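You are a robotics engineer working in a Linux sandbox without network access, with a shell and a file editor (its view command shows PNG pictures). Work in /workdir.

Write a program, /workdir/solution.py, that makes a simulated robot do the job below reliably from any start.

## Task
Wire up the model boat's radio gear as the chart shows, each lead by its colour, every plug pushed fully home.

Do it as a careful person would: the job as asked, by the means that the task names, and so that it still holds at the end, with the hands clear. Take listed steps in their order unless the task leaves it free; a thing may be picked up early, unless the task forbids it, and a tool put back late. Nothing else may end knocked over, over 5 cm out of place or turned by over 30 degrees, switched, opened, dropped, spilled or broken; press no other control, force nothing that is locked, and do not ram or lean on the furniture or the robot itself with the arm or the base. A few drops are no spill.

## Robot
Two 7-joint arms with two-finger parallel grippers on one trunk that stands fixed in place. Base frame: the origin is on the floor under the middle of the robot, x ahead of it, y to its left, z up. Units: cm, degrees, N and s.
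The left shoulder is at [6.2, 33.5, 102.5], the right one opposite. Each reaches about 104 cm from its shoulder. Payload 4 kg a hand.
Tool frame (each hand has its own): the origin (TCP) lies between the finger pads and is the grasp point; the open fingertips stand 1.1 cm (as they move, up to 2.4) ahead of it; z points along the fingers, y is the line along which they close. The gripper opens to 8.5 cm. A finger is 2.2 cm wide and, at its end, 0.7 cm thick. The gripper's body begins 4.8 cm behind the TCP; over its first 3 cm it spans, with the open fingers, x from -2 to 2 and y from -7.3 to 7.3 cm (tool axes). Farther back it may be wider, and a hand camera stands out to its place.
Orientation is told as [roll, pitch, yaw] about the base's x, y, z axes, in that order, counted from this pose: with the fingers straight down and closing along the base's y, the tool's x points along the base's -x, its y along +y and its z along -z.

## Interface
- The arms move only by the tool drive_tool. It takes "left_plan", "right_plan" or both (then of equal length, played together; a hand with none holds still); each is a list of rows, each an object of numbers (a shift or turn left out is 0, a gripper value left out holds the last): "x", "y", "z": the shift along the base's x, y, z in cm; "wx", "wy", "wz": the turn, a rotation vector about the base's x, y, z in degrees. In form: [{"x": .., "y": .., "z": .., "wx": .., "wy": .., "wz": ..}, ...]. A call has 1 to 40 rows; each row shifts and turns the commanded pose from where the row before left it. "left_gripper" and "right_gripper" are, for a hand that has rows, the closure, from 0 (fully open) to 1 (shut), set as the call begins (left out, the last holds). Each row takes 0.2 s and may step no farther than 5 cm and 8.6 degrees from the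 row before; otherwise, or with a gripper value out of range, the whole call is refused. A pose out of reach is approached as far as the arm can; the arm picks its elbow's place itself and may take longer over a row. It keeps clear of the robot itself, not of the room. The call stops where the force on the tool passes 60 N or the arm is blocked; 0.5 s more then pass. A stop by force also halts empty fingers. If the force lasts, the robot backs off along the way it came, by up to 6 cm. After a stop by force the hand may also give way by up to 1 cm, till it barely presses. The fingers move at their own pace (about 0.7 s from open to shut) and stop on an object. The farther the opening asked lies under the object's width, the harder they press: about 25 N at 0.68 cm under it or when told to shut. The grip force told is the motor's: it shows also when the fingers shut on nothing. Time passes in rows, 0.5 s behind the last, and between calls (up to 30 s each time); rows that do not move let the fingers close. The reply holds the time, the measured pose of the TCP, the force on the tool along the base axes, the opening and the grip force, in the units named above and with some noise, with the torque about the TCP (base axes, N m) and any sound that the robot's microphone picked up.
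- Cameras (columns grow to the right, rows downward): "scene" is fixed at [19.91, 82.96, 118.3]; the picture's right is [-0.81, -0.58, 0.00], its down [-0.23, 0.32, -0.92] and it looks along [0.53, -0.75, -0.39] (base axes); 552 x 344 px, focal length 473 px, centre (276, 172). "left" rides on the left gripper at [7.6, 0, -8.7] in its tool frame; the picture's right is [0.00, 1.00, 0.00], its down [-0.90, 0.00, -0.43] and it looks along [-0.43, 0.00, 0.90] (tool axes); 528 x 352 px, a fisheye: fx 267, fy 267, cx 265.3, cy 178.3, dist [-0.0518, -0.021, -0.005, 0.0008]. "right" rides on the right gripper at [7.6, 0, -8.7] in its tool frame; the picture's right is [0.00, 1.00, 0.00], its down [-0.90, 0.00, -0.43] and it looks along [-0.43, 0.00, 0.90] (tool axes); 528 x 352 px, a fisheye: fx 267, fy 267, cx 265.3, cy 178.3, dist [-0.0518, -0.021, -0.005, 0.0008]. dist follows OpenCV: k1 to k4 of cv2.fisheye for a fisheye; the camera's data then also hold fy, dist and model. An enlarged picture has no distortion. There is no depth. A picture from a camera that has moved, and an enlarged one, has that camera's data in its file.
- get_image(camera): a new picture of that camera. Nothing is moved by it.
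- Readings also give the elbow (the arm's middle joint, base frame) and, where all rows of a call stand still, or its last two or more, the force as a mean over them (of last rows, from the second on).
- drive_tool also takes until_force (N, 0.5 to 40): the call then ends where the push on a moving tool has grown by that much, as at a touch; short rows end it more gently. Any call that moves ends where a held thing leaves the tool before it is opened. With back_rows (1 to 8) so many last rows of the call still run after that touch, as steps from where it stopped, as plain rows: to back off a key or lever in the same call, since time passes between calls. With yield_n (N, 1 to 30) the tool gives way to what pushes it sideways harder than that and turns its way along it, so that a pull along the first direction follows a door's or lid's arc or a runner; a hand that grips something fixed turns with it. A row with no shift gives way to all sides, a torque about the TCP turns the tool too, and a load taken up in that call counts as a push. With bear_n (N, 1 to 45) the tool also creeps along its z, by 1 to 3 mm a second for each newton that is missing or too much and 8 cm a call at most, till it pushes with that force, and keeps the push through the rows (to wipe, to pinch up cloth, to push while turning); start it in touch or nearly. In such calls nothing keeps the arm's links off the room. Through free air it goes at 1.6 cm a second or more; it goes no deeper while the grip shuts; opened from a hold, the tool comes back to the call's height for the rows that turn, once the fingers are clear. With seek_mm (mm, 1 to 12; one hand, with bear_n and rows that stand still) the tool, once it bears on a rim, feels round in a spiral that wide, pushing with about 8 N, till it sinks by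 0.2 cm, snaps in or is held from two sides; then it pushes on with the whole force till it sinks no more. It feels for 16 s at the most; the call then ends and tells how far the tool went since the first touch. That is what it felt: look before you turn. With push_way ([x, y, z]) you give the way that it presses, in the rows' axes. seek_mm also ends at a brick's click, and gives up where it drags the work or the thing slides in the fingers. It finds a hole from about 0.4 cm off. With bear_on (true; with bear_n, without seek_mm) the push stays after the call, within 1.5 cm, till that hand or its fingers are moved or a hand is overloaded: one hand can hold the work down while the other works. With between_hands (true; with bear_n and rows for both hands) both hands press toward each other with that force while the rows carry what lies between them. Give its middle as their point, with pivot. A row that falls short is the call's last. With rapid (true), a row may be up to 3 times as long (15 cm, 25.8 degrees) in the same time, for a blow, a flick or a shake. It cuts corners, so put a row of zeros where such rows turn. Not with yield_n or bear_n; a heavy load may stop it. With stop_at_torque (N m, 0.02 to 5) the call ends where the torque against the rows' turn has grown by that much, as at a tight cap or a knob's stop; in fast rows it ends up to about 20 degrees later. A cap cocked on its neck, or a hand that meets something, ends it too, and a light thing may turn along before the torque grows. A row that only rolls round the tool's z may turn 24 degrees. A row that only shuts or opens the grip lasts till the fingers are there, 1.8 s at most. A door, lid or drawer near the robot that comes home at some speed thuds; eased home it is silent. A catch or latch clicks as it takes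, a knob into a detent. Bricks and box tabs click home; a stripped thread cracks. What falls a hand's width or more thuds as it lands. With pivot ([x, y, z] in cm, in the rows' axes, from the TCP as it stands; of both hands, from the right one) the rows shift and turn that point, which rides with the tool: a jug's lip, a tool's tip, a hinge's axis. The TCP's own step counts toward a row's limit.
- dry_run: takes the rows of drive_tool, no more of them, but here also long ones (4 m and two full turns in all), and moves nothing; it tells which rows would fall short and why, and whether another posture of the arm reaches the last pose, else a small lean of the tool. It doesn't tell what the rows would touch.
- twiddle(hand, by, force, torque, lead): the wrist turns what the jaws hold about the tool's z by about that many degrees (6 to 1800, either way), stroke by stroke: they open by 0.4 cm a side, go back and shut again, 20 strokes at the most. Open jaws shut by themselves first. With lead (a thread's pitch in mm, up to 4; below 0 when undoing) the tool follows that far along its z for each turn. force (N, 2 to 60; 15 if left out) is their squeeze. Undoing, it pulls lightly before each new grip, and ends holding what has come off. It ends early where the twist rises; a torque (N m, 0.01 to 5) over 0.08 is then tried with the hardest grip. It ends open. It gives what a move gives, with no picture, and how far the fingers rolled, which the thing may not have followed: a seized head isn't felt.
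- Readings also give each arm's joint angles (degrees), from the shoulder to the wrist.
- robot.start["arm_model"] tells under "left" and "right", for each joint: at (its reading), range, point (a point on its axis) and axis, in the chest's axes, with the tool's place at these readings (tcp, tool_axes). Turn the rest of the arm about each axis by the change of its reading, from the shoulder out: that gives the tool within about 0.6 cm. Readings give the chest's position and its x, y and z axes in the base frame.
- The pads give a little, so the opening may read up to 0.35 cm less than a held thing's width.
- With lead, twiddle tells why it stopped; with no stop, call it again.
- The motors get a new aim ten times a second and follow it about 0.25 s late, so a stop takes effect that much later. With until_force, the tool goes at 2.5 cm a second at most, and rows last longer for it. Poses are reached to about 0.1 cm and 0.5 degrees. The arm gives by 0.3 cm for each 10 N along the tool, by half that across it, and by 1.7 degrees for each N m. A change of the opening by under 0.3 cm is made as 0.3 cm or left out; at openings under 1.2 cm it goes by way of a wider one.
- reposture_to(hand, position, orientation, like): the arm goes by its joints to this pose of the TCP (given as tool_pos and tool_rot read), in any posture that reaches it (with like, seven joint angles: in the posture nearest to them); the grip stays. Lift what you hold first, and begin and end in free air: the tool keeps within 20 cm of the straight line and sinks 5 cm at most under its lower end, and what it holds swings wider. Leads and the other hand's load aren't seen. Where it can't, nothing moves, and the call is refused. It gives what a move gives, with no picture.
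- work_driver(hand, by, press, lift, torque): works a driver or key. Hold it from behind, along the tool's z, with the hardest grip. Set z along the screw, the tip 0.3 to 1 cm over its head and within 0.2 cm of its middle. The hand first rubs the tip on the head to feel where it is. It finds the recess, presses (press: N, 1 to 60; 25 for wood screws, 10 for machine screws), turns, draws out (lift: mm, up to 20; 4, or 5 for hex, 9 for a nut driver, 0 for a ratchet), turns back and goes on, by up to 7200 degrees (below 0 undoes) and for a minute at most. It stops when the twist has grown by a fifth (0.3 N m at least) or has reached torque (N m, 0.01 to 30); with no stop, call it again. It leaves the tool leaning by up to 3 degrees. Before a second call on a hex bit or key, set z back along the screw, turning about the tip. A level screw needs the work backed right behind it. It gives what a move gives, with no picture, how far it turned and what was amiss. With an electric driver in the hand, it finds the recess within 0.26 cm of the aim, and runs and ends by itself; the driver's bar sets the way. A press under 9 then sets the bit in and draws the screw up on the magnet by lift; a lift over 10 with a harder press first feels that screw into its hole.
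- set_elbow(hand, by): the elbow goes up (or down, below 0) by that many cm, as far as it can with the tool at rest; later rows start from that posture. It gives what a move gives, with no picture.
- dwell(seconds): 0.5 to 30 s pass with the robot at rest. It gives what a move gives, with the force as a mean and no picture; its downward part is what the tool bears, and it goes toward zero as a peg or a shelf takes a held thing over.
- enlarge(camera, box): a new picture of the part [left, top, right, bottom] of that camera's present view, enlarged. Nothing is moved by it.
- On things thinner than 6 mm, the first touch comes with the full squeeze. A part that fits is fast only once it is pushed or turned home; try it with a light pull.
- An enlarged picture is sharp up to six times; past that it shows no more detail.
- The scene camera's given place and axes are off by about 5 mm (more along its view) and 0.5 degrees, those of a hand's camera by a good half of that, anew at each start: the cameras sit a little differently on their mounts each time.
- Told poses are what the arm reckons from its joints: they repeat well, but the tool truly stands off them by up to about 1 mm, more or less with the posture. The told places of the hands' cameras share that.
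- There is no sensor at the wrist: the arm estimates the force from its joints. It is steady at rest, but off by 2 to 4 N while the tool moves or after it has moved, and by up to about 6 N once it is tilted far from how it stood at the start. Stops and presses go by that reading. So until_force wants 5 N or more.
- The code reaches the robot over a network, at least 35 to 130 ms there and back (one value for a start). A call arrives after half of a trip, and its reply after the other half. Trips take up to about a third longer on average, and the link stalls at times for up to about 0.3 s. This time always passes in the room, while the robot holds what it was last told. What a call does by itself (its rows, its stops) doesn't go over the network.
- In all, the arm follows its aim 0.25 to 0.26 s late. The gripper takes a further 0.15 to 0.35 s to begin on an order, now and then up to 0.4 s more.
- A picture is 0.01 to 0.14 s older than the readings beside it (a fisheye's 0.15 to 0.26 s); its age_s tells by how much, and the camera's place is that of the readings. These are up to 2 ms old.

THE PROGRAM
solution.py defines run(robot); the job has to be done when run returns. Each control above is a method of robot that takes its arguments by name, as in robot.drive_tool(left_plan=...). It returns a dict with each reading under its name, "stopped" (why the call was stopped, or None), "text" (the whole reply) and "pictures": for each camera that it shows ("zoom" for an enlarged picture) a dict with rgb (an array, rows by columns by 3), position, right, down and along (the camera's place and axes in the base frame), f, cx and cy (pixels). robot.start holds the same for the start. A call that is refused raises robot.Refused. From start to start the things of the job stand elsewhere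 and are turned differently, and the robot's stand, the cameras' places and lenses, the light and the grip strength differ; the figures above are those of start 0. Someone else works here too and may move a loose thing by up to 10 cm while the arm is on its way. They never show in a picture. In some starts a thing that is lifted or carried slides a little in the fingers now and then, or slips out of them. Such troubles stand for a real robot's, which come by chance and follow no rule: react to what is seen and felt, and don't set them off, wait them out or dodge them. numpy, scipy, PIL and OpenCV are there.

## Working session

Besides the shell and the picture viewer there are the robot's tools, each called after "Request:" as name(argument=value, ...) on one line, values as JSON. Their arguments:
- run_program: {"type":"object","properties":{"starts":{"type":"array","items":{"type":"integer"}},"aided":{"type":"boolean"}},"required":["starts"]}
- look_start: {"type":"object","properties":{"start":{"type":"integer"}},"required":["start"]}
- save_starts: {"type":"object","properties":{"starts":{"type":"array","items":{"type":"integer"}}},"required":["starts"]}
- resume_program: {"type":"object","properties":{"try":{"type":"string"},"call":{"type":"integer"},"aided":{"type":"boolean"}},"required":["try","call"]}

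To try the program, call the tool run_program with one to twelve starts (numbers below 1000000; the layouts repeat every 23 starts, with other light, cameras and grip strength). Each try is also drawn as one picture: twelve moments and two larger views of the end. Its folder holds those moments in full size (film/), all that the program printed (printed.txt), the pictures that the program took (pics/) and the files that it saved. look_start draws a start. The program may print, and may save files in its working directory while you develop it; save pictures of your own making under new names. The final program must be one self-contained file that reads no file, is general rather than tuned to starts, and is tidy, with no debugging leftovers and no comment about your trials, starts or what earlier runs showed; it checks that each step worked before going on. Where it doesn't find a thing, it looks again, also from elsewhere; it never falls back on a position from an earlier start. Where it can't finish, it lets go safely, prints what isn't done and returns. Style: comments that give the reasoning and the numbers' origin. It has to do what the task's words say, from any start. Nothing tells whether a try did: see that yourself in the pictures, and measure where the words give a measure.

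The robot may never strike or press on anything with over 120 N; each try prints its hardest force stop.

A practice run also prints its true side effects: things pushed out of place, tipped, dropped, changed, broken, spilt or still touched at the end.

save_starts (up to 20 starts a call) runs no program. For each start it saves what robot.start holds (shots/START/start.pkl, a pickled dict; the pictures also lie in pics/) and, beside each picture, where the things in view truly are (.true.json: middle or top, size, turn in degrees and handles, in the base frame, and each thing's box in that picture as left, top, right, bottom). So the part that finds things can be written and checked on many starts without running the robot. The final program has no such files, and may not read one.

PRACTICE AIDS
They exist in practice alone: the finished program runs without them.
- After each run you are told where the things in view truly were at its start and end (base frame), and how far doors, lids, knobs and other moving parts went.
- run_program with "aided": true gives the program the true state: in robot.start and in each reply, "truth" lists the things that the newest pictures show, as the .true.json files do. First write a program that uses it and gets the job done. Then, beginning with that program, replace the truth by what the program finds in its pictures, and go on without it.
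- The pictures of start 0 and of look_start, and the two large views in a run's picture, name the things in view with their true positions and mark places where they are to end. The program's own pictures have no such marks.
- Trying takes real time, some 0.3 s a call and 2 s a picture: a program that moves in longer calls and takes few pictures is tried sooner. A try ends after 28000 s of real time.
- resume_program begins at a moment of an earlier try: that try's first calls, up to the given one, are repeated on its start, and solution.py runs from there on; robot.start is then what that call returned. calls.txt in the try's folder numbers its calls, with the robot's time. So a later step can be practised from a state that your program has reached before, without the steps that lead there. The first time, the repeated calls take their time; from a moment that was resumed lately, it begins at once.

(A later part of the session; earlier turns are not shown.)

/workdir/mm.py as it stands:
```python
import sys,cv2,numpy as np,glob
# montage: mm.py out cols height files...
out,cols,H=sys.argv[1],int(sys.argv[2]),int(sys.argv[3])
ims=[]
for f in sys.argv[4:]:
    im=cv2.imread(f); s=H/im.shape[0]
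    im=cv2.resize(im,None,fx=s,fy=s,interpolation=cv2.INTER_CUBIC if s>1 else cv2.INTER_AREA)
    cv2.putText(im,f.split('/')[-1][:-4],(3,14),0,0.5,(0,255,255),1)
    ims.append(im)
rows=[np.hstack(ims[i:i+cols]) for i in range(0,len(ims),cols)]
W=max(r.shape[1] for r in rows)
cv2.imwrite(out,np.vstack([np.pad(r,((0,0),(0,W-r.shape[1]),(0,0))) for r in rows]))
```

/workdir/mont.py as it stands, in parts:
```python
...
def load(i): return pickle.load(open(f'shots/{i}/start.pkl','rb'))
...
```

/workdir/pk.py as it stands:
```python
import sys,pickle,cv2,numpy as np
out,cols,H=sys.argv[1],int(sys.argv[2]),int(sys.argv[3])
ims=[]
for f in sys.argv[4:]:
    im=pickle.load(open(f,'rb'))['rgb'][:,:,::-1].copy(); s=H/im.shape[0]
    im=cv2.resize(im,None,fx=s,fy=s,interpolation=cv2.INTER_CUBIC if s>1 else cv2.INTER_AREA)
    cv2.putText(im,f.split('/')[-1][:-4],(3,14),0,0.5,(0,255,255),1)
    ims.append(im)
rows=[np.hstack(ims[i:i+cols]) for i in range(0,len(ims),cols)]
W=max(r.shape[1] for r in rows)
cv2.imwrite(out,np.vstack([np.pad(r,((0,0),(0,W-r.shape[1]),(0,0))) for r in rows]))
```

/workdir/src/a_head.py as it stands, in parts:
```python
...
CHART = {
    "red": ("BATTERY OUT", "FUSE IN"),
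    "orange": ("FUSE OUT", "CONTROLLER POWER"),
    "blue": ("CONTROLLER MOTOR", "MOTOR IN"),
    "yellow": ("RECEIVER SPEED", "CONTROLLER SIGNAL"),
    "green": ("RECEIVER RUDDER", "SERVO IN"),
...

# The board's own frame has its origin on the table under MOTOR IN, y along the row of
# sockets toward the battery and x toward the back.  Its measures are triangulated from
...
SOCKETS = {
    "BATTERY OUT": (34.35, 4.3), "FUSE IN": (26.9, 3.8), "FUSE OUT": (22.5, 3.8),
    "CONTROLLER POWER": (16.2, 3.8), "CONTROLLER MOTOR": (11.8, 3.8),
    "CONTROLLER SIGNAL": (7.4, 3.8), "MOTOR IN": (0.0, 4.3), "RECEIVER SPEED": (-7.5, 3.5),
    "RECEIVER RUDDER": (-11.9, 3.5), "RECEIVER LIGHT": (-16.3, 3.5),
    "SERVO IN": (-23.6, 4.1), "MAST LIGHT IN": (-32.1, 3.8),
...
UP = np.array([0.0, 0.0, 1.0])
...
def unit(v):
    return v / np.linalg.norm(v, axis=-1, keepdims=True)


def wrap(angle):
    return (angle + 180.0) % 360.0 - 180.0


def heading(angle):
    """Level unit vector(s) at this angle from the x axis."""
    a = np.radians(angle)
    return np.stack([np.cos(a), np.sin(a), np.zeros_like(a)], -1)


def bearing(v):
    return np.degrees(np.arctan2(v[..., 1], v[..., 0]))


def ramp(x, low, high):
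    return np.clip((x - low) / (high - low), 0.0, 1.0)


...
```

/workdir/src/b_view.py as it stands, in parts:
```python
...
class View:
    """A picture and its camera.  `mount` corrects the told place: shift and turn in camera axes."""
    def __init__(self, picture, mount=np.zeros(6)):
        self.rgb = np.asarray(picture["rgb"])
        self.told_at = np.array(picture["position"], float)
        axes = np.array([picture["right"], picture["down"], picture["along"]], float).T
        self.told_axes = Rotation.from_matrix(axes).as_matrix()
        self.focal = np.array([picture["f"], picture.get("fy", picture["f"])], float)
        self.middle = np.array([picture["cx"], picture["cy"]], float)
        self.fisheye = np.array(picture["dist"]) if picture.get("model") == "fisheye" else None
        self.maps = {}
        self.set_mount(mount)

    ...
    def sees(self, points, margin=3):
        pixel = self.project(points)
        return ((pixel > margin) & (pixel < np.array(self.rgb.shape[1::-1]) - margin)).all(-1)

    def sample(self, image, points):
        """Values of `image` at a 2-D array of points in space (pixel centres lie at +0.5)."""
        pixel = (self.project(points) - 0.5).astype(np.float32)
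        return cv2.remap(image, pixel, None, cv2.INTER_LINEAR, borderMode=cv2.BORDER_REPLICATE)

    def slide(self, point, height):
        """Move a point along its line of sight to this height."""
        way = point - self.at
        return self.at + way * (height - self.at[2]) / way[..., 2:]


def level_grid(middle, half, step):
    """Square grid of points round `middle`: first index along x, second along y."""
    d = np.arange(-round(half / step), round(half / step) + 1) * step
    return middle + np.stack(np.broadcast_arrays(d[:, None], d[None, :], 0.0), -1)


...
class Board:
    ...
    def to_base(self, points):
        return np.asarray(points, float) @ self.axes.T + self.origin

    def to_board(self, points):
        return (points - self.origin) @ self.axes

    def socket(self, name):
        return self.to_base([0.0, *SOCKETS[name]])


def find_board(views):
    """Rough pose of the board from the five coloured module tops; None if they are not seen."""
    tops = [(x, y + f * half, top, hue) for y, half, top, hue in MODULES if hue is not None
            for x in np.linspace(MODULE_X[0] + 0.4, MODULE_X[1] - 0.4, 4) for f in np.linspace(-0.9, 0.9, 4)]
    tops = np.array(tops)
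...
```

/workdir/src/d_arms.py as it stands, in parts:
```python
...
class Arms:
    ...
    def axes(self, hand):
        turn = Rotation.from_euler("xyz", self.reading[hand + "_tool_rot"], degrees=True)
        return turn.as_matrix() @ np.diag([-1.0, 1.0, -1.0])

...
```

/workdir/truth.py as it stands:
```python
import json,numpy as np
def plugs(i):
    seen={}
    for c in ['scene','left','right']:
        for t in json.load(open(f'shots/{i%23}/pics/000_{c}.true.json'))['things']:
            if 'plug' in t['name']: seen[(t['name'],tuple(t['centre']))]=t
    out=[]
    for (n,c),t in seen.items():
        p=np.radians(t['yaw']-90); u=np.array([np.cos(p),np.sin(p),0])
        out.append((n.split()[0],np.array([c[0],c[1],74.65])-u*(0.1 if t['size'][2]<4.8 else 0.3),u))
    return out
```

```bash
cd /workdir && cat runs/010_start13/log.txt | cut -c1-230; python3 - <<'E'
import pickle,numpy as np
for i in range(23):
    s=pickle.load(open(f'shots/{i}/start.pkl','rb'))
    print(i,s['left_tool_pos'],s['left_tool_rot'],[int(j) for j in s['left_joint angles']],s['right_tool_pos'],s['right_tool_rot'],[int(j) for j in s['right_joint angles']])
print(s['arm_model']); print(s['chest position'])
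E
```

```text
  <1> 3.2 drive l n=13 [51.95, 26.08, 102.01] [0.0, 0.0, 0.0] F [-1.1, -1.0, -0.3] g 8.52 0.1 J [-3, 23, -18, 82, 7, 75, 164] el 141  
  <1> 3.2 drive r n=13 [51.95, -25.96, 102.03] [0.0, 0.1, 0.0] F [0.8, -0.6, 0.1] g 8.52 0.1 J [31, 24, 35, 83, -14, 76, -175] el 140  
[3] board [61.1   0.9  74.14 -0.06] {'left': np.float64(-180.00000000000006), 'right': np.float64(-180.0)}
  <4> 5.4 drive l n=5 [57.19, 24.5, 93.81] [0.0, 0.2, 5.0] F [-1.0, -1.0, -0.1] g 8.52 0.1 J [0, 34, -16, 80, 10, 66, 157] el 137  
  <4> 5.4 drive r n=5 [57.09, -23.47, 93.8] [0.0, 0.0, 5.0] F [0.6, 2.0, 0.4] g 8.52 0.1 J [29, 35, 31, 81, -19, 68, -170] el 136  
  <7> 8.3 drive l n=11 [59.46, 19.31, 93.8] [0.2, 0.0, 65.0] F [-1.1, -1.3, 0.4] g 8.52 0.1 J [13, 37, -1, 72, 0, 69, 100] el 135  
  <7> 8.3 drive r n=11 [59.35, -24.69, 93.78] [0.2, 0.0, 65.2] F [1.1, 1.5, 0.4] g 8.52 0.0 J [18, 36, 17, 76, -10, 69, -115] el 136  
  <10> 11.1 drive l n=11 [61.78, 19.94, 94.3] [-0.1, 9.7, 125.1] F [-0.4, -0.4, 0.3] g 8.52 0.1 J [15, 35, 10, 77, -15, 62, 54] el 136  
  <10> 11.1 drive r n=11 [61.81, -20.1, 94.28] [-0.4, 10.0, 125.0] F [-0.1, 1.0, 0.9] g 8.52 0.0 J [21, 37, 6, 72, 5, 66, -73] el 135  
  <13> 15.4 drive l n=18 [62.54, 22.99, 94.11] [0.1, 5.2, -125.0] F [-0.4, -1.3, 1.3] g 8.52 0.0 J [33, 43, 42, 71, -24, 72, -48] el 132  
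  <13> 15.4 drive r n=18 [62.54, -16.9, 94.17] [0.1, 5.2, -125.2] F [0.1, -0.1, -0.4] g 8.52 0.0 J [0, 42, -26, 68, 15, 68, 29] el 133  
  <16> 18.1 drive l n=10 [65.12, 26.85, 93.76] [-0.3, 0.0, -179.9] F [-2.9, -1.4, -1.3] g 8.52 0.1 J [18, 45, 27, 62, -19, 77, 6] el 132  
  <16> 18.1 drive r n=10 [65.09, -25.06, 93.82] [0.0, -0.3, -179.8] F [-0.1, 2.0, -0.7] g 8.52 0.1 J [2, 44, -11, 60, 8, 76, -12] el 132  
  <19> 21.4 drive l n=9 [52.87, 24.87, 92.09] [0.0, 45.0, 179.7] F [-0.1, 0.9, 0.8] g 8.52 0.0 J [30, 18, 15, 137, -21, -19, 6] el 142  
  <19> 21.4 drive r n=9 [52.88, -23.08, 92.13] [-0.2, 44.9, 179.5] F [2.2, 1.8, 2.0] g 8.52 0.0 J [65, 26, 57, 137, 27, -18, -49] el 140  
  <22> 23.3 drive l n=5 [51.48, 24.22, 90.9] [-0.2, 51.7, 179.7] F [-0.8, 0.2, 1.2] g 8.52 0.1 J [13, 24, -11, 145, -31, -44, 12] el 140  
  <22> 23.3 drive r n=5 [51.43, -22.51, 90.87] [0.2, 51.7, -180.0] F [3.7, 0.5, 1.5] g 8.52 0.0 J [54, 27, 37, 145, -9, -35, -17] el 139  
  <25> 27.6 drive l n=8 [51.6, 5.91, 91.31] [0.6, 49.9, -179.4] F [-0.4, 0.7, 0.6] g 8.52 0.1 J [42, 29, -11, 123, -76, -42, 36] el 139  
  <25> 27.6 drive r n=8 [51.64, -39.05, 91.34] [-0.1, 50.2, 179.8] F [2.2, 1.5, 1.4] g 8.52 0.0 J [-66, 59, -86, 143, -49, -60, 78] el 124  
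  <27> 31.4 drive l n=12 [51.76, 40.99, 91.33] [-0.2, 49.8, -180.0] F [-0.3, -0.3, 1.2] g 8.52 0.0 J [-57, 31, -50, 142, -12, -33, 35] el 138  
  <27> 31.4 drive r n=12 [51.61, -4.09, 91.32] [0.0, 49.9, -179.8] F [3.6, 1.0, 1.1] g 8.52 0.2 J [8, 58, -74, 119, -70, -91, 52] el 125  
[28] calib [60.77  0.86 74.09 -0.16 -0.05 -0.13 -0.06  0.06 -0.11  0.26 -0.15 -0.04  0.42 -0.01  0.03  0.1 ] 40 40 0.056
[28] {'left': 5, 'right': 8} 4.691276788711548
0 [50.04, 40.04, 106.16] [-0.1, 0.0, 0.0] [19, 21, 42, 81, -14, 82, -156] [37.3, -4.78, 108.97] [0.0, 0.0, 0.0] [34, 15, -9, 80, 2, 84, 135]
1 [39.53, 23.56, 110.48] [0.0, -0.1, 0.0] [129, -30, 78, 92, 29, 93, 129] [42.79, -16.92, 105.93] [0.1, 0.0, 0.1] [-9, 18, -45, 88, 13, 79, 143]
2 [49.71, 21.93, 106.26] [0.0, 0.0, 0.0] [-7, 22, -32, 78, 12, 82, 155] [51.21, -26.57, 103.72] [0.0, 0.0, 0.0] [-25, 30, -56, 80, 25, 81, 149]
3 [49.92, 21.47, 100.79] [0.0, -0.1, 0.0] [-25, 40, -73, 85, 38, 83, 131] [44.43, -11.75, 106.19] [0.0, 0.0, 0.0] [4, 21, -36, 81, 13, 81, 139]
4 [52.21, 34.69, 106.0] [0.0, 0.0, 0.0] [31, 26, 55, 79, -21, 85, -157] [44.95, -9.67, 108.13] [0.0, 0.0, -0.1] [15, 21, -22, 75, 8, 84, 142]
5 [49.71, 21.93, 103.29] [0.0, 0.0, 0.0] [-8, 24, -34, 82, 13, 77, 153] [50.21, -20.82, 101.38] [0.0, 0.0, -0.1] [-17, 31, -54, 83, 26, 78, 141]
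6 [51.03, 18.8, 102.96] [-0.1, 0.0, 0.0] [-6, 27, -37, 79, 16, 78, 148] [48.69, -24.28, 107.52] [0.0, 0.0, -0.2] [-28, 31, -68, 79, 28, 88, 142]
7 [46.8, 35.28, 110.41] [0.0, -0.1, -0.2] [42, 20, 67, 82, -18, 89, -156] [44.29, -12.35, 108.74] [0.0, -0.1, 0.0] [6, 19, -31, 77, 10, 85, 142]
8 [51.37, 35.93, 100.25] [0.0, 0.0, 0.0] [23, 24, 40, 88, -16, 73, -160] [52.4, -14.31, 103.13] [0.1, 0.0, 0.0] [0, 32, -39, 72, 20, 81, 142]
9 [49.27, 22.84, 102.05] [0.0, 0.1, 0.0] [-13, 24, -39, 85, 15, 75, 152] [52.0, -15.75, 103.37] [0.2, -0.1, 0.0] [-2, 31, -40, 74, 19, 81, 143]
10 [46.05, 28.9, 108.77] [0.0, -0.1, -0.1] [-32, 19, -54, 83, 15, 84, 158] [53.15, -11.37, 99.91] [0.0, 0.0, -0.1] [7, 34, -31, 73, 17, 77, 142]
11 [43.23, 15.65, 106.05] [0.0, 0.0, 0.0] [5, 16, -26, 86, 7, 78, 148] [48.43, -24.92, 99.72] [0.1, -0.1, -0.2] [-30, 34, -66, 90, 31, 76, 139]
12 [46.94, 27.44, 100.68] [0.0, 0.0, 0.0] [-36, 32, -70, 93, 31, 77, 142] [33.53, -54.36, 106.03] [0.0, -0.1, 0.0] [-25, 5, 13, 98, -1, 76, -140]
13 [41.3, 20.17, 109.6] [0.0, 0.0, 0.0] [1, 9, -21, 87, 3, 83, 156] [43.18, -62.39, 103.97] [0.1, 0.0, 0.0] [-23, 23, 23, 78, -9, 79, -133]
14 [47.52, 26.33, 108.37] [0.0, 0.0, 0.0] [-7, 16, -22, 81, 6, 83, 165] [45.21, -59.64, 104.23] [0.0, 0.0, 0.0] [-18, 23, 24, 78, -9, 79, -137]
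15 [45.49, 29.75, 108.19] [0.0, -0.1, 0.0] [-44, 39, -93, 85, 39, 95, 135] [43.96, -13.49, 108.88] [0.0, -0.1, -0.2] [4, 18, -32, 79, 9, 84, 143]
16 [44.98, 30.55, 106.78] [0.0, -0.1, 0.0] [-45, 27, -75, 88, 26, 84, 149] [50.09, -21.07, 101.56] [0.0, 0.0, -0.1] [-18, 31, -55, 83, 26, 78, 141]
17 [46.89, 27.43, 106.52] [0.0, -0.1, 0.0] [-19, 17, -37, 85, 10, 80, 161] [37.43, -3.86, 101.61] [0.0, 0.0, 0.0] [38, 18, -6, 90, 2, 71, 135]
18 [45.7, 29.46, 106.2] [0.0, -0.1, 0.0] [-41, 26, -70, 87, 24, 83, 149] [46.74, -57.3, 104.5] [0.0, 0.0, -0.1] [-9, 24, 33, 78, -13, 80, -137]
19 [51.38, 34.01, 100.67] [0.0, 0.1, -0.1] [39, 32, 66, 88, -29, 79, -150] [53.06, -11.88, 99.78] [0.1, 0.0, 0.0] [4, 34, -35, 73, 19, 77, 141]
20 [47.01, 27.2, 105.44] [-0.1, 0.0, -0.1] [-33, 26, -63, 86, 23, 82, 149] [51.77, -16.56, 100.32] [0.1, 0.0, -0.2] [-4, 31, -41, 79, 21, 76, 142]
21 [49.29, 38.75, 101.03] [0.0, -0.1, -0.1] [23, 22, 45, 90, -16, 73, -155] [53.13, -11.33, 100.98] [0.0, 0.0, 0.0] [7, 33, -30, 71, 16, 79, 142]
22 [48.16, 25.07, 105.16] [0.1, 0.1, -0.2] [-8, 19, -26, 84, 8, 78, 161] [51.55, -17.42, 101.02] [-0.1, -0.2, -0.2] [-6, 30, -41, 79, 20, 76, 143]
{'left': {'at': [-8.24, 19.03, -26.46, 84.59, 8.61, 78.5, 161.51], 'range': [[-175.0, 175.0], [-126.0, 126.0], [-175.0, 175.0], [2.0, 145.0], [-175.0, 175.0], [-117.0, 117.0], [-175.0, 175.0]], 'point': [[6.0, 33.0, -12.84], [5.92, 33.53, 0.0], [12.62, 35.15, 19.89], [19.23, 35.53, 39.87], [38.38, 28.38, 35.76], [48.2, 25.04, 33.63], [48.17, 25.06, 16.88]], 'axis': [[0.0, 0.0, -1.0], [-0.1434, 0.9897, 0.0], [0.3227, 0.0468, 0.9453], [0.2886, 0.9464, -0.1453], [0.9278, -0.3138, -0.2015], [0.3207, 0.9472, 0.0013], [-0.0016, 0.0019, -1.0]], 'slides': [False, False, False, False, False, False, False], 'tcp': [48.15, 25.08, 2.68], 'tool_axes':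 [[-1.0, 0.0037, 0.0016], [0.0037, 1.0, 0.0019], [-0.0016, 0.0019, -1.0]]}, 'right': {'at': [-6.11, 30.88, -41.69, 79.75, 20.68, 76.9, 143.66], 'range': [[-175.0, 175.0], [-126.0, 126.0], [-175.0, 175.0], [2.0, 145.0], [-175.0, 175.0], [-117.0, 117.0], [-175.0, 175.0]], 'point': [[6.0, -33.0, -12.84], [5.94, -33.53, 0.0], [16.61, -35.32, 18.06], [27.04, -35.96, 36.33], [43.14, -23.48, 31.87], [51.47, -17.39, 29.49], [51.52, -17.39, 12.74]], 'axis': [[0.0, 0.0, 1.0], [0.1064, 0.9943, 0.0], [-0.5104, 0.0546, -0.8582], [-0.488, 0.8033, 0.3414], [-0.7876, -0.5739, 0.2245], [-0.5894, 0.8078, -0.0029], [-0.0034, 0.0011, 1.0]], 'slides': [False, False, False, False, False, False, False], 'tcp': [51.57, -17.41, -1.46], 'tool_axes': [[-1.0, 0.004, -0.0034], [0.004, 1.0, -0.001], [0.0034, -0.0011, -1.0]]}}
[0.01, 0.01, 102.48]
```

View /workdir/start0/pics/000_scene.png

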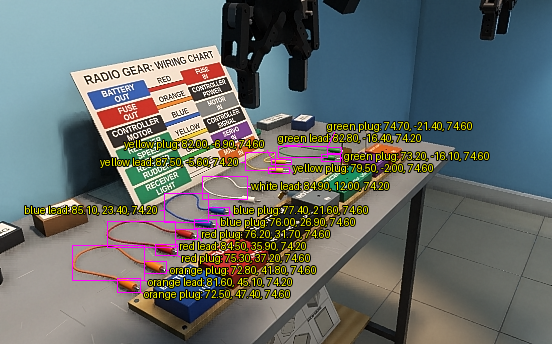

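```bash
cd /workdir && ls runs/008_start3/*.pkl | head -20; python3 pk.py v/a.png 3 420 runs/008_start3/p006*.pkl runs/008_start3/p008*.pkl runs/008_start3/p010*.pkl runs/008_start3/p012*.pkl runs/008_start5/p006*.pkl runs/008_start5/p010*.pkl; python3 - <<'E'
import truth,numpy as np
for i in range(23):
    P=truth.plugs(i)
    P.sort(key=lambda p:-p[1][1])
    print(i,' '.join(f"{n[0]}({c[0]:.0f},{c[1]:.0f},{np.degrees(np.arctan2(-u[1],-u[0])):.0f})" for n,c,u in P))
E
```

```text
runs/008_start3/p000_scene.pkl
runs/008_start3/p001_left.pkl
runs/008_start3/p002_left.pkl
runs/008_start3/p003_right.pkl
runs/008_start3/p004_right.pkl
runs/008_start3/p005_left.pkl
runs/008_start3/p006_left.pkl
runs/008_start3/p007_right.pkl
runs/008_start3/p008_right.pkl
runs/008_start3/p009_left.pkl
runs/008_start3/p010_left.pkl
runs/008_start3/p011_right.pkl
runs/008_start3/p012_right.pkl
runs/008_start3/p013_right.pkl
runs/008_start3/p014_right.pkl
0 o(73,47,3) o(73,42,3) r(75,37,9) r(76,32,9) b(76,27,15) b(77,22,15) y(80,-2,27) y(82,-7,27) g(73,-16,15) g(75,-21,15)
1 o(73,38,29) o(76,33,29) r(80,21,-28) r(77,16,-28) b(73,11,-8) b(72,6,-8) y(82,-13,-25) y(80,-18,-25) g(73,-32,35) g(76,-36,35)
2 o(72,25,-2) o(72,20,-2) r(77,13,27) r(79,8,27) b(73,-0,-23) b(71,-5,-23) y(86,-24,-28) y(83,-29,-28) g(73,-31,-5) g(72,-37,-6)
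3 o(81,37,-36) o(78,32,-36) r(79,21,9) r(80,15,9) b(75,11,-16) b(73,6,-16) y(73,-14,26) y(75,-19,26) g(72,-23,7) g(73,-29,7)
4 o(75,43,-30) o(72,38,-30) r(78,25,4) r(79,20,4) b(78,16,-7) b(78,11,-7) y(73,-10,-14) y(71,-16,-15) g(81,-22,23) g(84,-27,23)
5 o(76,34,-14) o(75,29,-14) r(73,23,24) r(75,18,24) b(75,7,23) b(77,2,23) y(87,-17,-8) y(86,-23,-8) g(76,-36,-28) g(74,-41,-28)
6 o(74,31,-26) o(71,26,-26) r(73,16,24) r(76,11,25) b(78,-1,9) b(79,-6,9) y(84,-16,18) y(85,-21,18) g(76,-28,-2) g(76,-34,-2)
7 o(73,43,24) o(76,38,24) r(78,31,34) r(81,27,34) b(78,19,-12) b(77,14,-12) y(74,-8,-29) y(71,-13,-29) g(75,-22,-38) g(71,-26,-38)
8 o(79,38,-33) o(76,33,-33) r(77,28,4) r(77,23,5) b(79,17,-29) b(76,13,-29) y(85,0,-11) y(84,-5,-11) g(75,-21,18) g(77,-26,18)
9 o(74,32,-9) o(73,27,-10) r(75,17,1) r(75,11,1) b(73,6,-16) b(72,0,-16) y(73,-20,-12) y(72,-25,-12) g(79,-35,-28) g(77,-40,-28)
10 o(72,41,16) o(74,36,16) r(76,32,13) r(77,26,13) b(72,16,20) b(74,11,20) y(83,-11,-8) y(83,-17,-8) g(74,-23,-28) g(71,-27,-29)
11 o(68,33,33) o(71,29,33) b(73,16,-3) r(81,13,-18) b(73,10,-3) r(79,7,-18) y(77,-28,-6) y(77,-33,-4) g(76,-38,-15) g(74,-43,-15)
12 o(74,40,-25) o(72,35,-25) r(79,23,-4) r(79,17,-4) b(76,8,-34) b(73,4,-34) y(77,-13,-10) y(76,-18,-10) g(74,-32,-1) g(74,-37,-1)
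13 o(82,38,-36) o(79,34,-36) r(73,22,22) r(75,17,22) b(73,10,-8) b(72,5,-8) y(78,-17,-38) y(75,-22,-38) g(72,-33,-31) g(69,-38,-31)
14 o(79,43,-9) o(78,38,-9) r(75,27,30) r(78,22,30) b(72,15,4) b(73,9,4) y(77,-11,-26) y(75,-16,-25) g(75,-21,4) g(76,-26,7)
15 o(71,36,8) o(72,31,8) r(75,26,-23) r(73,21,-24) b(78,13,-25) b(75,8,-25) y(77,-16,-4) y(77,-22,-4) g(76,-28,-2) g(76,-34,-2)
16 o(75,33,9) o(76,28,9) r(72,23,11) r(73,17,18) b(73,13,17) b(75,8,22) y(82,-6,-2) y(82,-11,-2) g(72,-25,18) g(74,-30,18)
17 o(73,44,-20) o(71,39,-20) r(74,33,17) r(75,28,16) b(74,18,-11) b(72,13,-11) y(80,-5,-7) y(79,-10,-7) g(77,-19,21) g(79,-25,21)
18 o(72,45,-11) o(71,40,-11) r(76,33,-35) r(72,29,-33) b(71,22,23) b(73,17,20) y(72,-8,12) y(74,-14,12) g(81,-16,3) g(82,-22,3)
19 o(75,35,-37) o(72,31,-38) r(73,22,19) r(74,17,17) b(75,11,-19) b(73,6,-20) y(76,-15,-17) y(75,-20,-17) g(84,-26,30) g(87,-31,30)
20 o(79,36,20) o(81,30,19) r(76,23,2) r(76,18,2) b(72,9,10) b(73,4,10) y(72,-13,37) y(76,-18,37) g(77,-32,16) g(79,-37,16)
21 o(77,44,-13) o(76,38,-14) r(72,32,20) r(74,27,19) b(72,21,12) b(73,15,12) y(79,-10,-18) y(77,-16,-16) g(78,-23,16) g(80,-28,17)
22 o(80,39,-26) o(78,34,-26) r(76,23,-34) r(73,19,-35) b(73,9,33) b(77,5,33) y(82,-11,-18) y(80,-17,-19) g(77,-28,-21) g(75,-33,-21)
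```

View /workdir/v/a.png

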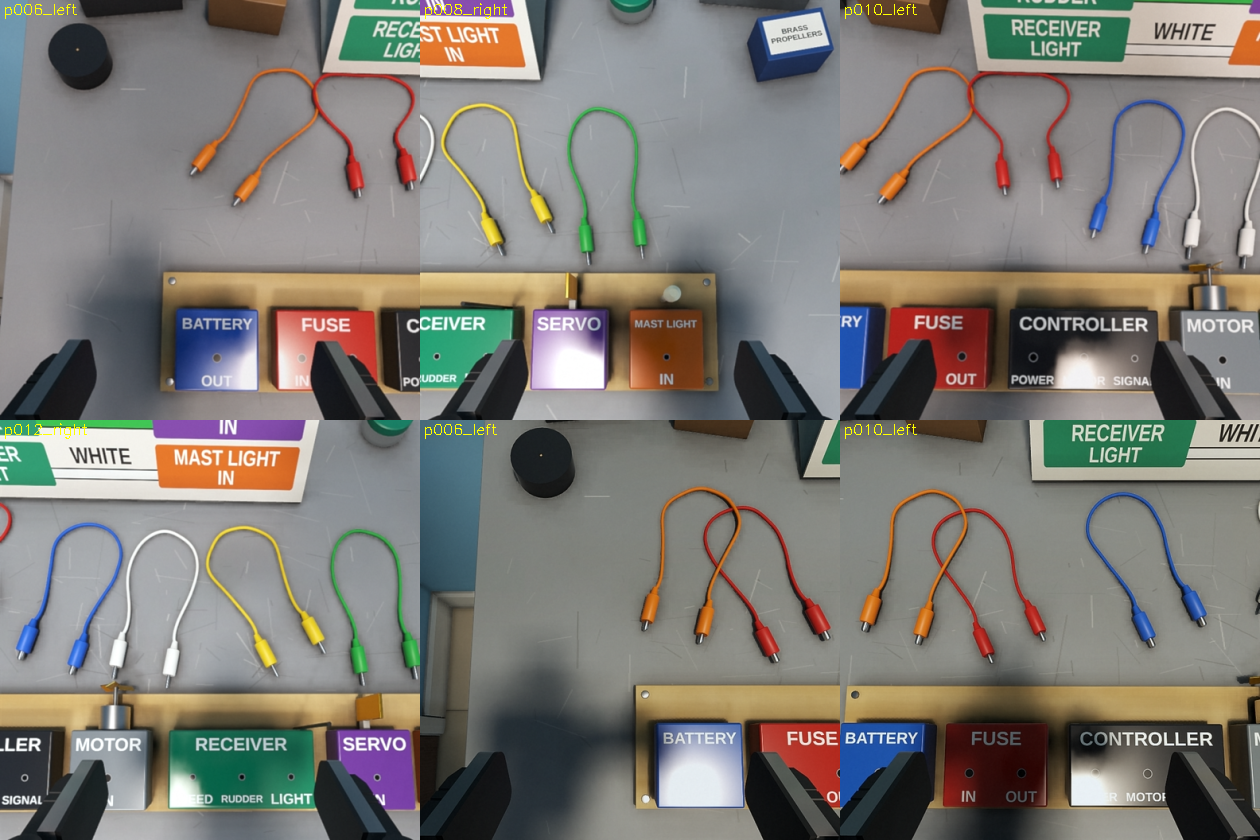

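```bash
cd /workdir && ls runs/005_start0/pics runs/006_start0/pics runs/007_start0/pics runs/009_start0/pics | grep -v json | tr '\n' ' '; cat runs/005_start0/calls.txt | cut -c1-150 | head -30
```

```text
runs/005_start0/pics: 000_left.png 000_right.png 000_scene.png 004_left.png 005_zoom.png 007_left.png 008_zoom.png 013_zoom.png 015_zoom.png 018_zoom.png 020_zoom.png 021_left.png 022_zoom.png 023_right.png  runs/006_start0/pics: 023_zoom.png 027_zoom.png 030_zoom.png 034_zoom.png 039_zoom.png 041_zoom.png 043_zoom.png 044_zoom.png  runs/007_start0/pics: 027_zoom.png 030_zoom.png 034_zoom.png 037_zoom.png 041_zoom.png 043_zoom.png 045_zoom.png 046_zoom.png  runs/009_start0/pics: 030_zoom.png 040_zoom.png 050_zoom.png 1 2.9 s drive_tool
2 11.2 s reposture_to
3 11.3 s get_image
4 11.5 s enlarge
5 12.9 s drive_tool
6 13.0 s get_image
7 13.2 s enlarge
8 15.8 s drive_tool
9 16.7 s drive_tool
10 18.1 s drive_tool
11 18.2 s enlarge
12 19.4 s drive_tool
13 19.5 s enlarge
14 22.2 s drive_tool
15 22.3 s enlarge
16 24.8 s drive_tool
17 24.9 s enlarge
18 25.0 s get_image
19 25.1 s enlarge
20 25.3 s get_image
```

```bash
cd /workdir && python3 mm.py v/a.png 3 430 runs/005_start0/pics/008_zoom.png runs/005_start0/pics/013_zoom.png runs/005_start0/pics/015_zoom.png runs/005_start0/pics/020_zoom.png runs/006_start0/pics/027_zoom.png runs/006_start0/pics/043_zoom.png
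```

```text
(no output)
```

View /workdir/v/a.png

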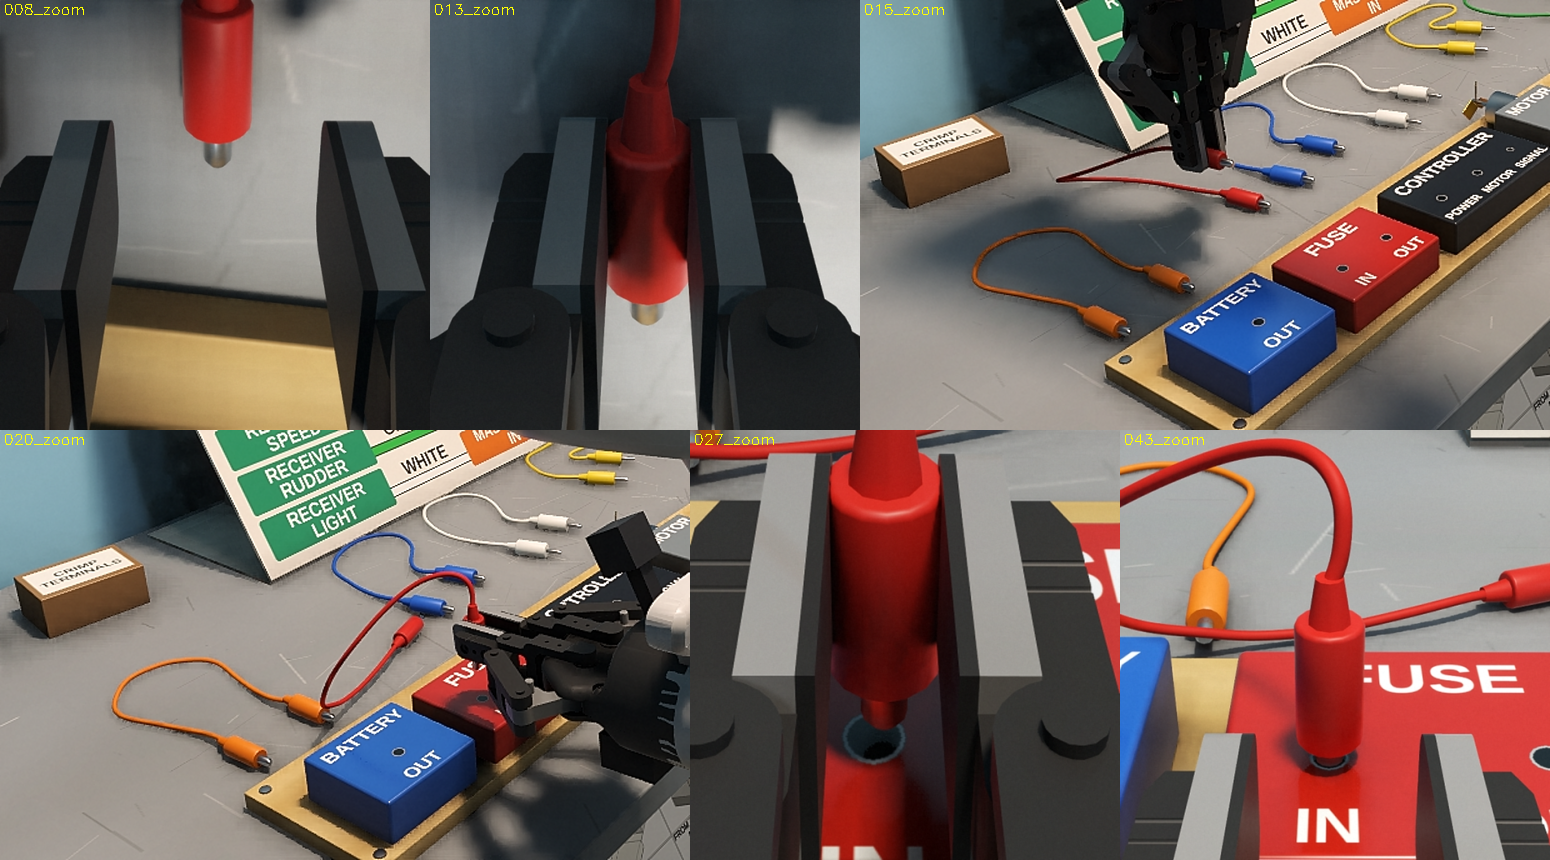

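```bash
cd /workdir && cat > src/c_plugs.py <<'E'


# ---------------------------------------------------------------- finding plugs

class Plug:
    """A plug: the middle of its barrel, the bearing of its tail and how far the tail is raised."""

    def __init__(self, colour, pose, score=1.0):
        self.colour, self.score = colour, score
        self.pose = np.array(pose, float)
        self.at, self.yaw, self.pitch = self.pose[:3], self.pose[3], self.pose[4]
        self.pin = pin_way(self.pose)


def pin_way(poses):
    pitch = np.radians(poses[..., 4:])
    return -np.cos(pitch) * heading(poses[..., 3]) - np.sin(pitch) * UP


def colour_map(view, colour):
    """A picture that is about 1 higher on a lead of this colour than beside it."""
    if colour not in view.maps:
        rgb = cv2.GaussianBlur(view.rgb.astype(np.float32), (0, 0), 0.7) * view.gain
        if colour == "white":  # white is told by being brighter than what is next to it, in light or shade
            view.maps[colour] = np.log(rgb.min(2) + 10.0) / 0.3
        else:
            hue, saturation, value = cv2.split(cv2.cvtColor(rgb, cv2.COLOR_RGB2HSV))
            middle, tolerance = HUES[colour]
            view.maps[colour] = (ramp(-np.abs(wrap(hue - middle)), -1.5 * tolerance, -tolerance)
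                                 * ramp(saturation, 0.25, 0.6) * ramp(value, 10, 25)).astype(np.float32)
    return view.maps[colour]


def table_gain(view, board):
    """Channel gains that make the bare table grey, which takes out the camera's colour cast."""
    grid = level_grid(board.to_base([20.0, board.to_board(view.at)[1], 0.0]), 9.0, 0.3)
    rgb = view.sample(view.rgb, grid)[view.sees(grid)].astype(np.float32) + 1.0
    lit = rgb[rgb.sum(1) >= np.median(rgb.sum(1))]
    tint = np.median(lit / lit.mean(1, keepdims=True), axis=0)
    return np.clip(1.0 / tint, 0.85, 1.18).astype(np.float32)


def outline(poses, eye):
    """Points on the outline of plugs as seen from `eye`, and the outward direction at each."""
    middle, pin = poses[:, None, :3], pin_way(poses)[:, None]
    points, normals = [], []
    along = np.array([-1.1, -0.55, 0.0, 0.55, 1.1, -1.75, -2.05])[:, None]
    radius = np.array([BARREL_RADIUS] * 5 + [0.33, 0.28])[:, None]  # the last two: strain relief
    side = unit(np.cross(pin, middle - eye))
    for sign in (-1, 1):
        points.append(middle + along * pin + sign * radius * side)
        normals.append(np.broadcast_to(sign * side, points[-1].shape))
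        # The rim of either end is a half ellipse; its middle is left out for the pin and the cord.
        end = middle + sign * BARREL_HALF * pin
        sight = unit(end - eye)
        squash = (sight * pin).sum(-1, keepdims=True)
        outward = sign * unit(pin - squash * sight)
        turn = np.radians([25.0, 45.0, 135.0, 155.0] if sign < 0 else [30.0, 55.0, 125.0, 150.0])[:, None]
        points.append(end + BARREL_RADIUS * (np.cos(turn) * side + np.abs(squash) * np.sin(turn) * outward))
        normals.append(unit(np.abs(squash) * np.cos(turn) * side + np.sin(turn) * outward))
    return np.concatenate(points, 1), np.concatenate(normals, 1)


def likeness(poses, colour, views, probes=(0.06, 0.14, 0.28)):
    """For each view and pose, how much of the outline has the colour inside and not outside."""
    scores = []
    for view in views:
        points, normals = outline(poses, view.at)
        image = colour_map(view, colour)
        steps = [view.sample(image, points - d * normals) - view.sample(image, points + d * normals) for d in probes]
        scores.append((np.clip(steps, -0.3, 1.0) * view.sees(points)).mean((0, 2)))
    return np.array(scores)


def climb(score, start, spread, rounds=9, count=160):
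    """Maximise by drawing trials round the best ones so far (the cross-entropy method)."""
    chance = np.random.default_rng(0)
    best, shape = np.array(start, float), np.diag(np.square(spread)) + 1e-12 * np.eye(len(start))
    for _ in range(rounds):
        trials = best + chance.normal(size=(count, len(best))) @ np.linalg.cholesky(shape).T
        top = trials[np.argsort(-score(trials))[:count // 8]]
        shape = 0.3 * shape + 0.7 * (top - best).T @ (top - best) / len(top)
        best = top.mean(0)
    return best


def fit_plug(plug, views, spread):
    """The pose near `plug` that suits the views best.  Its score is that of the second best view."""
    def score(poses):
        stray = ((poses - plug.pose) / np.maximum(spread, 1e-3)) ** 2
        return likeness(poses, plug.colour, views).mean(0) - 0.002 * stray.sum(1)

    pose = climb(score, plug.pose, spread)
    return Plug(plug.colour, pose, np.sort(likeness(pose[None], plug.colour, views)[:, 0])[-2:][0])


def cord_sign(plug, views):
    """How clearly a cord leaves the tail, 3.4 cm from the middle, where a pin would have ended."""
    fan = np.repeat(plug.pose[None, None], 5, 0).repeat(25, 1)
    fan[..., 3] += np.linspace(-30, 30, 25)
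    fan[..., 4] += np.linspace(-8, 8, 5)[:, None]
    ridges = [v.sample(colour_map(v, plug.colour), plug.at - 3.4 * pin_way(fan)) for v in views]
    return np.mean([np.minimum(r.max(1) - np.median(r, axis=1), 1.0) for r in ridges])


def disc(radius):
    size = 2 * int(round(radius)) + 1
    return cv2.getStructuringElement(cv2.MORPH_ELLIPSE, (size, size))


def find_plugs(colour, views, board):
    """All loose plugs of this colour that two of the views agree on, the clearest first."""
    step, found = 0.12, []
    for view in views:
        # Barrels are wider than cords and narrower than modules or the chart's fields.
        grid = level_grid(view.slide(view.at + view.axes[:, 2], board.table + BARREL_RADIUS), 30.0, step)
        flat = view.sample(colour_map(view, colour), grid)
        blobs = cv2.morphologyEx(flat, cv2.MORPH_OPEN, disc(0.4 / step)) - cv2.morphologyEx(flat, cv2.MORPH_OPEN, disc(1.0 / step))
        blobs = cv2.GaussianBlur(np.minimum(blobs, 1.0) * view.sees(grid), (0, 0), 0.6 / step)
        peaks = (blobs == cv2.dilate(blobs, disc(1.2 / step))) & (blobs > 0.25) & board.open_to_plugs(grid)
        for spot in grid[peaks][np.argsort(-blobs[peaks])][:6]:
            if any(np.linalg.norm(view.slide(p.at, spot[2]) - spot) < 1.3 for p in found):
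                continue
            # One view gives the line of sight; the others tell how high on it the plug is.
            poses = np.array([[*view.slide(spot, board.table + height), yaw, pitch]
                              for height in np.arange(BARREL_RADIUS, 9.0, 0.6)
                              for yaw in range(0, 360, 15) for pitch in (0, 35)])
            seeing = [v for v in views if v.sees(spot, 8)]
            if len(seeing) < 2:
                continue
            rough = poses[likeness(poses, colour, seeing, (0.35,)).mean(0).argmax()]
            ends = [fit_plug(Plug(colour, pose), seeing, [0.35, 0.35, 0.4, 10, 12])
                    for pose in (rough, rough * [1, 1, 1, 1, -1] + [0, 0, 0, 180, 0])]
            plug = max(ends, key=lambda p: p.score + 0.2 * cord_sign(p, seeing))
            if (plug.score > PLUG_SEEN and plug.at[2] > board.table and board.open_to_plugs(plug.at)
                    and all(np.linalg.norm(plug.at - p.at) > 1.1 for p in found)):
                found.append(plug)
    return sorted(found, key=lambda p: -p.score)
E
python3 - <<'E'
import re
s=open('src/a_head.py').read()
s=s.replace('''# The board's own frame''','''# Hue of each coloured lead and how far it may stray, in degrees.  Orange and yellow are narrow
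# because the board's wood (40) lies between them.
HUES = {"red": (1, 9), "orange": (25, 8), "yellow": (51, 7), "green": (128, 14), "blue": (221, 14)}
BARREL_RADIUS, BARREL_HALF = 0.65, 1.4
PIN_LENGTH = {True: 1.0, False: 1.4}  # power, signal
PLUG_SEEN = 0.3  # least share of a plug's outline that has to show

# The board's own frame''')
open('src/a_head.py','w').write(s)
s=open('src/b_view.py').read()
s=s.replace('''        self.maps = {}
''','''        self.maps, self.gain = {}, np.ones(3, np.float32)
''')
s=s.replace('''        return self.to_base([0.0, *SOCKETS[name]])
''','''        return self.to_base([0.0, *SOCKETS[name]])

    def open_to_plugs(self, points):
        """Is this on the table, within a lead's length of the board and short of the chart?"""
        x, y, _ = np.moveaxis(self.to_board(points), -1, 0)
        return (x > -11) & (x < np.where(np.abs(y) < 22, 29.3, 33)) & (np.abs(y) < 60)
''')
open('src/b_view.py','w').write(s)
E
cat > t1.py <<'E'
import sys,glob,pickle,time,json,numpy as np,truth
src=''.join(open(f).read() for f in sorted(glob.glob('src/[a-c]_*.py')))
exec(src)
np.set_printoptions(precision=2,suppress=True,linewidth=200)
for i in map(int,sys.argv[1:]):
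    L=lambda n:View(pickle.load(open(glob.glob(f'runs/008_start{i}/p{n:03d}_*.pkl')[0],'rb')))
    board=find_board([L(0),L(1),L(3)])
    T=truth.plugs(i); t=time.time(); out=[]
    for ns in ((6,10),(8,12)):
        V=[L(n) for n in ns]
        for v in V: v.gain=table_gain(v,board)
        for c in CHART:
            for p in find_plugs(c,V,board):
                m=[(np.linalg.norm(p.at-a),a,u) for n,a,u in T if n==c]
                if m:
                    d,a,u=min(m,key=lambda x:x[0]); out.append(f"{c[0]} s{p.score:.2f} d{(p.at-a).round(1)} yaw{wrap(p.yaw-bearing(-u)):.0f} p{p.pitch:.0f}")
                else: out.append(f"{c[0]} s{p.score:.2f} {p.pose.round(1)}")
    print(i,round(time.time()-t,1),' | '.join(out))
E
python3 t1.py 0 1 3 5
```

```text
0 3.5 r s0.85 d[ 0.1 -0.1  0.3] yaw0 p-1 | r s0.40 d[-10.7  -1.8  -0.5] yaw75 p-35 | b s0.86 d[ 0.1 -0.2  0.3] yaw-0 p-3 | b s0.86 d[ 0.1 -0.1  0.3] yaw-0 p-1 | w s0.46 [ 63.8  34.6  77.1 446.4 -59.3] | w s0.43 [ 62.3  30.1  76.3 362.4  17.4] | o s0.37 d[-13.8 -66.7   1.1] yaw0 p16 | o s0.36 d[ -6.  -54.2   1.5] yaw175 p60 | o s0.36 d[ -8.3 -61.    2.5] yaw87 p-55 | o s0.33 d[ -8.2 -65.3   2.1] yaw91 p64 | y s0.59 d[ 0.  -0.  -0.4] yaw0 p-1 | g s0.81 d[ 0.  -0.1 -0.5] yaw0 p-2 | g s0.78 d[ 0.1 -0.1 -0.5] yaw-0 p-2 | w s0.88 [ 63.7 -11.5  78.3 274.9  30.9] | w s0.72 [ 61.2 -16.5  77.8 161.7  42.9] | w s0.58 [ 66.2 -23.8  76.7 115.   33.7] | w s0.41 [ 61.4 -25.9  76.  188.2 -21.3] | w s0.35 [ 61.4 -19.5  78.1 197.5  36.9] | w s0.32 [ 58.2 -15.4  79.7 332.2  -1.8]
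1 4.3 r s0.83 d[ 0.  -0.2 -0.4] yaw-0 p-1 | r s0.81 d[-0.  -0.2 -0.4] yaw0 p-1 | r s0.44 d[-15.4   6.1   1.5] yaw-58 p54 | r s0.39 d[-12.7   8.8  -1.3] yaw116 p66 | r s0.34 d[-17.1   6.    3.3] yaw-61 p64 | o s0.79 d[-0.   0.1 -0.4] yaw1 p1 | b s0.39 d[-8.7 22.9  1.9] yaw-83 p58 | w s0.83 [ 63.4  35.8  73.8 451.  -43.3] | w s0.79 [63.4 24.8 78.3 88.6 40.6] | w s0.61 [ 58.9  28.8  79.6 483.9 -51.8] | w s0.48 [ 61.3  32.   74.9 364.5 -23.3] | w s0.45 [ 60.7  20.2  75.  182.7  37.1] | w s0.42 [57.8 23.4 81.1 59.  56.8] | o s0.31 d[ -9.7 -57.9   0.2] yaw55 p42 | y s0.77 d[ 0.5 -0.  -1. ] yaw1 p-1 | y s0.77 d[ 0.7 -0.1 -1. ] yaw0 p0 | w s0.84 [ 64.1 -10.6  77.2 452.8 -25.1] | w s0.83 [ 64.1  -9.4  74.7 265.3  10. ] | w s0.79 [ 64.2 -13.   75.5 276.8  26.8] | w s0.70 [ 59.4 -14.7  76.4 292.   62.6] | w s0.41 [ 61.1 -27.2  74.8   9.7  22.1] | w s0.39 [ 59.1 -13.3  80.4 304.6  19.6] | w s0.37 [ 59.9 -21.   78.  225.7 -30.1] | w s0.35 [ 64.8 -18.8  74.4 165.3  17.4]
3 4.3 r s0.84 d[-0.5  0.1 -0.1] yaw-1 p-2 | r s0.84 d[-0.5  0.1 -0.1] yaw-1 p-2 | r s0.47 d[-15.    7.2  -0.7] yaw-92 p38 | r s0.41 d[-17.    4.    3.7] yaw73 p56 | r s0.41 d[-14.9   3.9  -1.3] yaw78 p48 | r s0.32 d[-16.7   6.2   3.4] yaw-98 p63 | r s0.31 d[-19.2   3.2   6.7] yaw-4 p25 | o s0.81 d[-0.3  0.1 -0. ] yaw1 p-4 | o s0.70 d[-0.4  0.1 -0. ] yaw1 p-4 | b s0.43 d[-10.3  23.6   0.6] yaw-76 p57 | w s0.80 [63.3 25.  78.6 86.3 48.5] | w s0.74 [ 63.4  34.5  76.3 447.9 -51.2] | w s0.53 [60.3 20.5 75.7 -0.8 14. ] | w s0.36 [57.3 23.8 80.4 45.  42.6] | w s0.36 [ 60.7  32.   73.8 352.6  32.5] | o s0.35 d[-12.  -56.3   0.2] yaw121 p57 | o s0.30 d[-11.  -54.9  -0. ] yaw-132 p-55 | y s0.81 d[-0.4  0.1 -0.7] yaw0 p-0 | y s0.79 d[-0.3  0.1 -0.6] yaw-0 p-2 | g s0.81 d[-0.3  0.1 -0.7] yaw-0 p-2 | g s0.62 d[-0.3  0.1 -0.8] yaw0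 p1 | w s0.87 [ 63.3 -12.6  77.  275.5  18.1] | w s0.81 [ 88.7 -13.9  76.2 133.7  38.7] | w s0.81 [ 63.3  -9.2  74.2 276.6  42.6] | w s0.72 [ 87.6 -16.   77.5 132.1  37.4] | w s0.50 [ 63.8 -18.7  74.5 205.2 -54.3] | w s0.46 [ 61.5 -26.9  75.  352.4 -18.1] | w s0.40 [ 57.8 -15.3  78.9 330.2   1.3]
5 4.0 r s0.87 d[ 0.2 -0.2  1.1] yaw-0 p-1 | r s0.86 d[ 0.2 -0.2  1.2] yaw-0 p-1 | r s0.44 d[-8.5 -1.9  3.3] yaw-106 p-46 | r s0.38 d[-8.4 -3.7  0.6] yaw64 p54 | o s0.80 d[ 0.4 -0.1  0.9] yaw-0 p0 | o s0.78 d[ 0.3 -0.1  0.9] yaw-0 p1 | b s0.40 d[-10.1  25.5   3. ] yaw-111 p40 | b s0.38 d[-10.1  21.    3.8] yaw60 p0 | b s0.35 d[-10.3  22.2   7.2] yaw63 p2 | w s0.68 [ 84.   24.5  78.5 373.2 -38.8] | w s0.67 [ 84.   26.9  74.7 182.5  26.4] | w s0.56 [ 61.4  24.4  81.6 201.1  38.8] | w s0.46 [ 59.7  28.9  82.  296.5  53.2] | w s0.43 [ 58.6  23.1  83.  239.5 -51.4] | y s0.78 d[ 0.1 -0.4  0. ] yaw1 p2 | y s0.75 d[ 0.2 -0.4 -0. ] yaw0 p2 | y s0.53 d[2.9 1.2 0.2] yaw-31 p-34 | y s0.42 d[ 3.9 -1.4  0.1] yaw147 p42 | y s0.40 d[ 3.  -1.6  1.3] yaw49 p-36 | w s0.87 [ 63.7 -13.5  78.2 271.3  33.4] | w s0.81 [ 63.8 -14.2  79.6 445.8 -49.3] | w s0.75 [ 63.7 -19.   78.2  84.   44. ] | w s0.57 [ 63.7 -23.9  76.7 181.  -24.1] | w s0.39 [ 58.2 -15.1  80.6 321.8  17.6] | w s0.34 [ 62.7  -9.   77.7 367.3 -24.4]
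```

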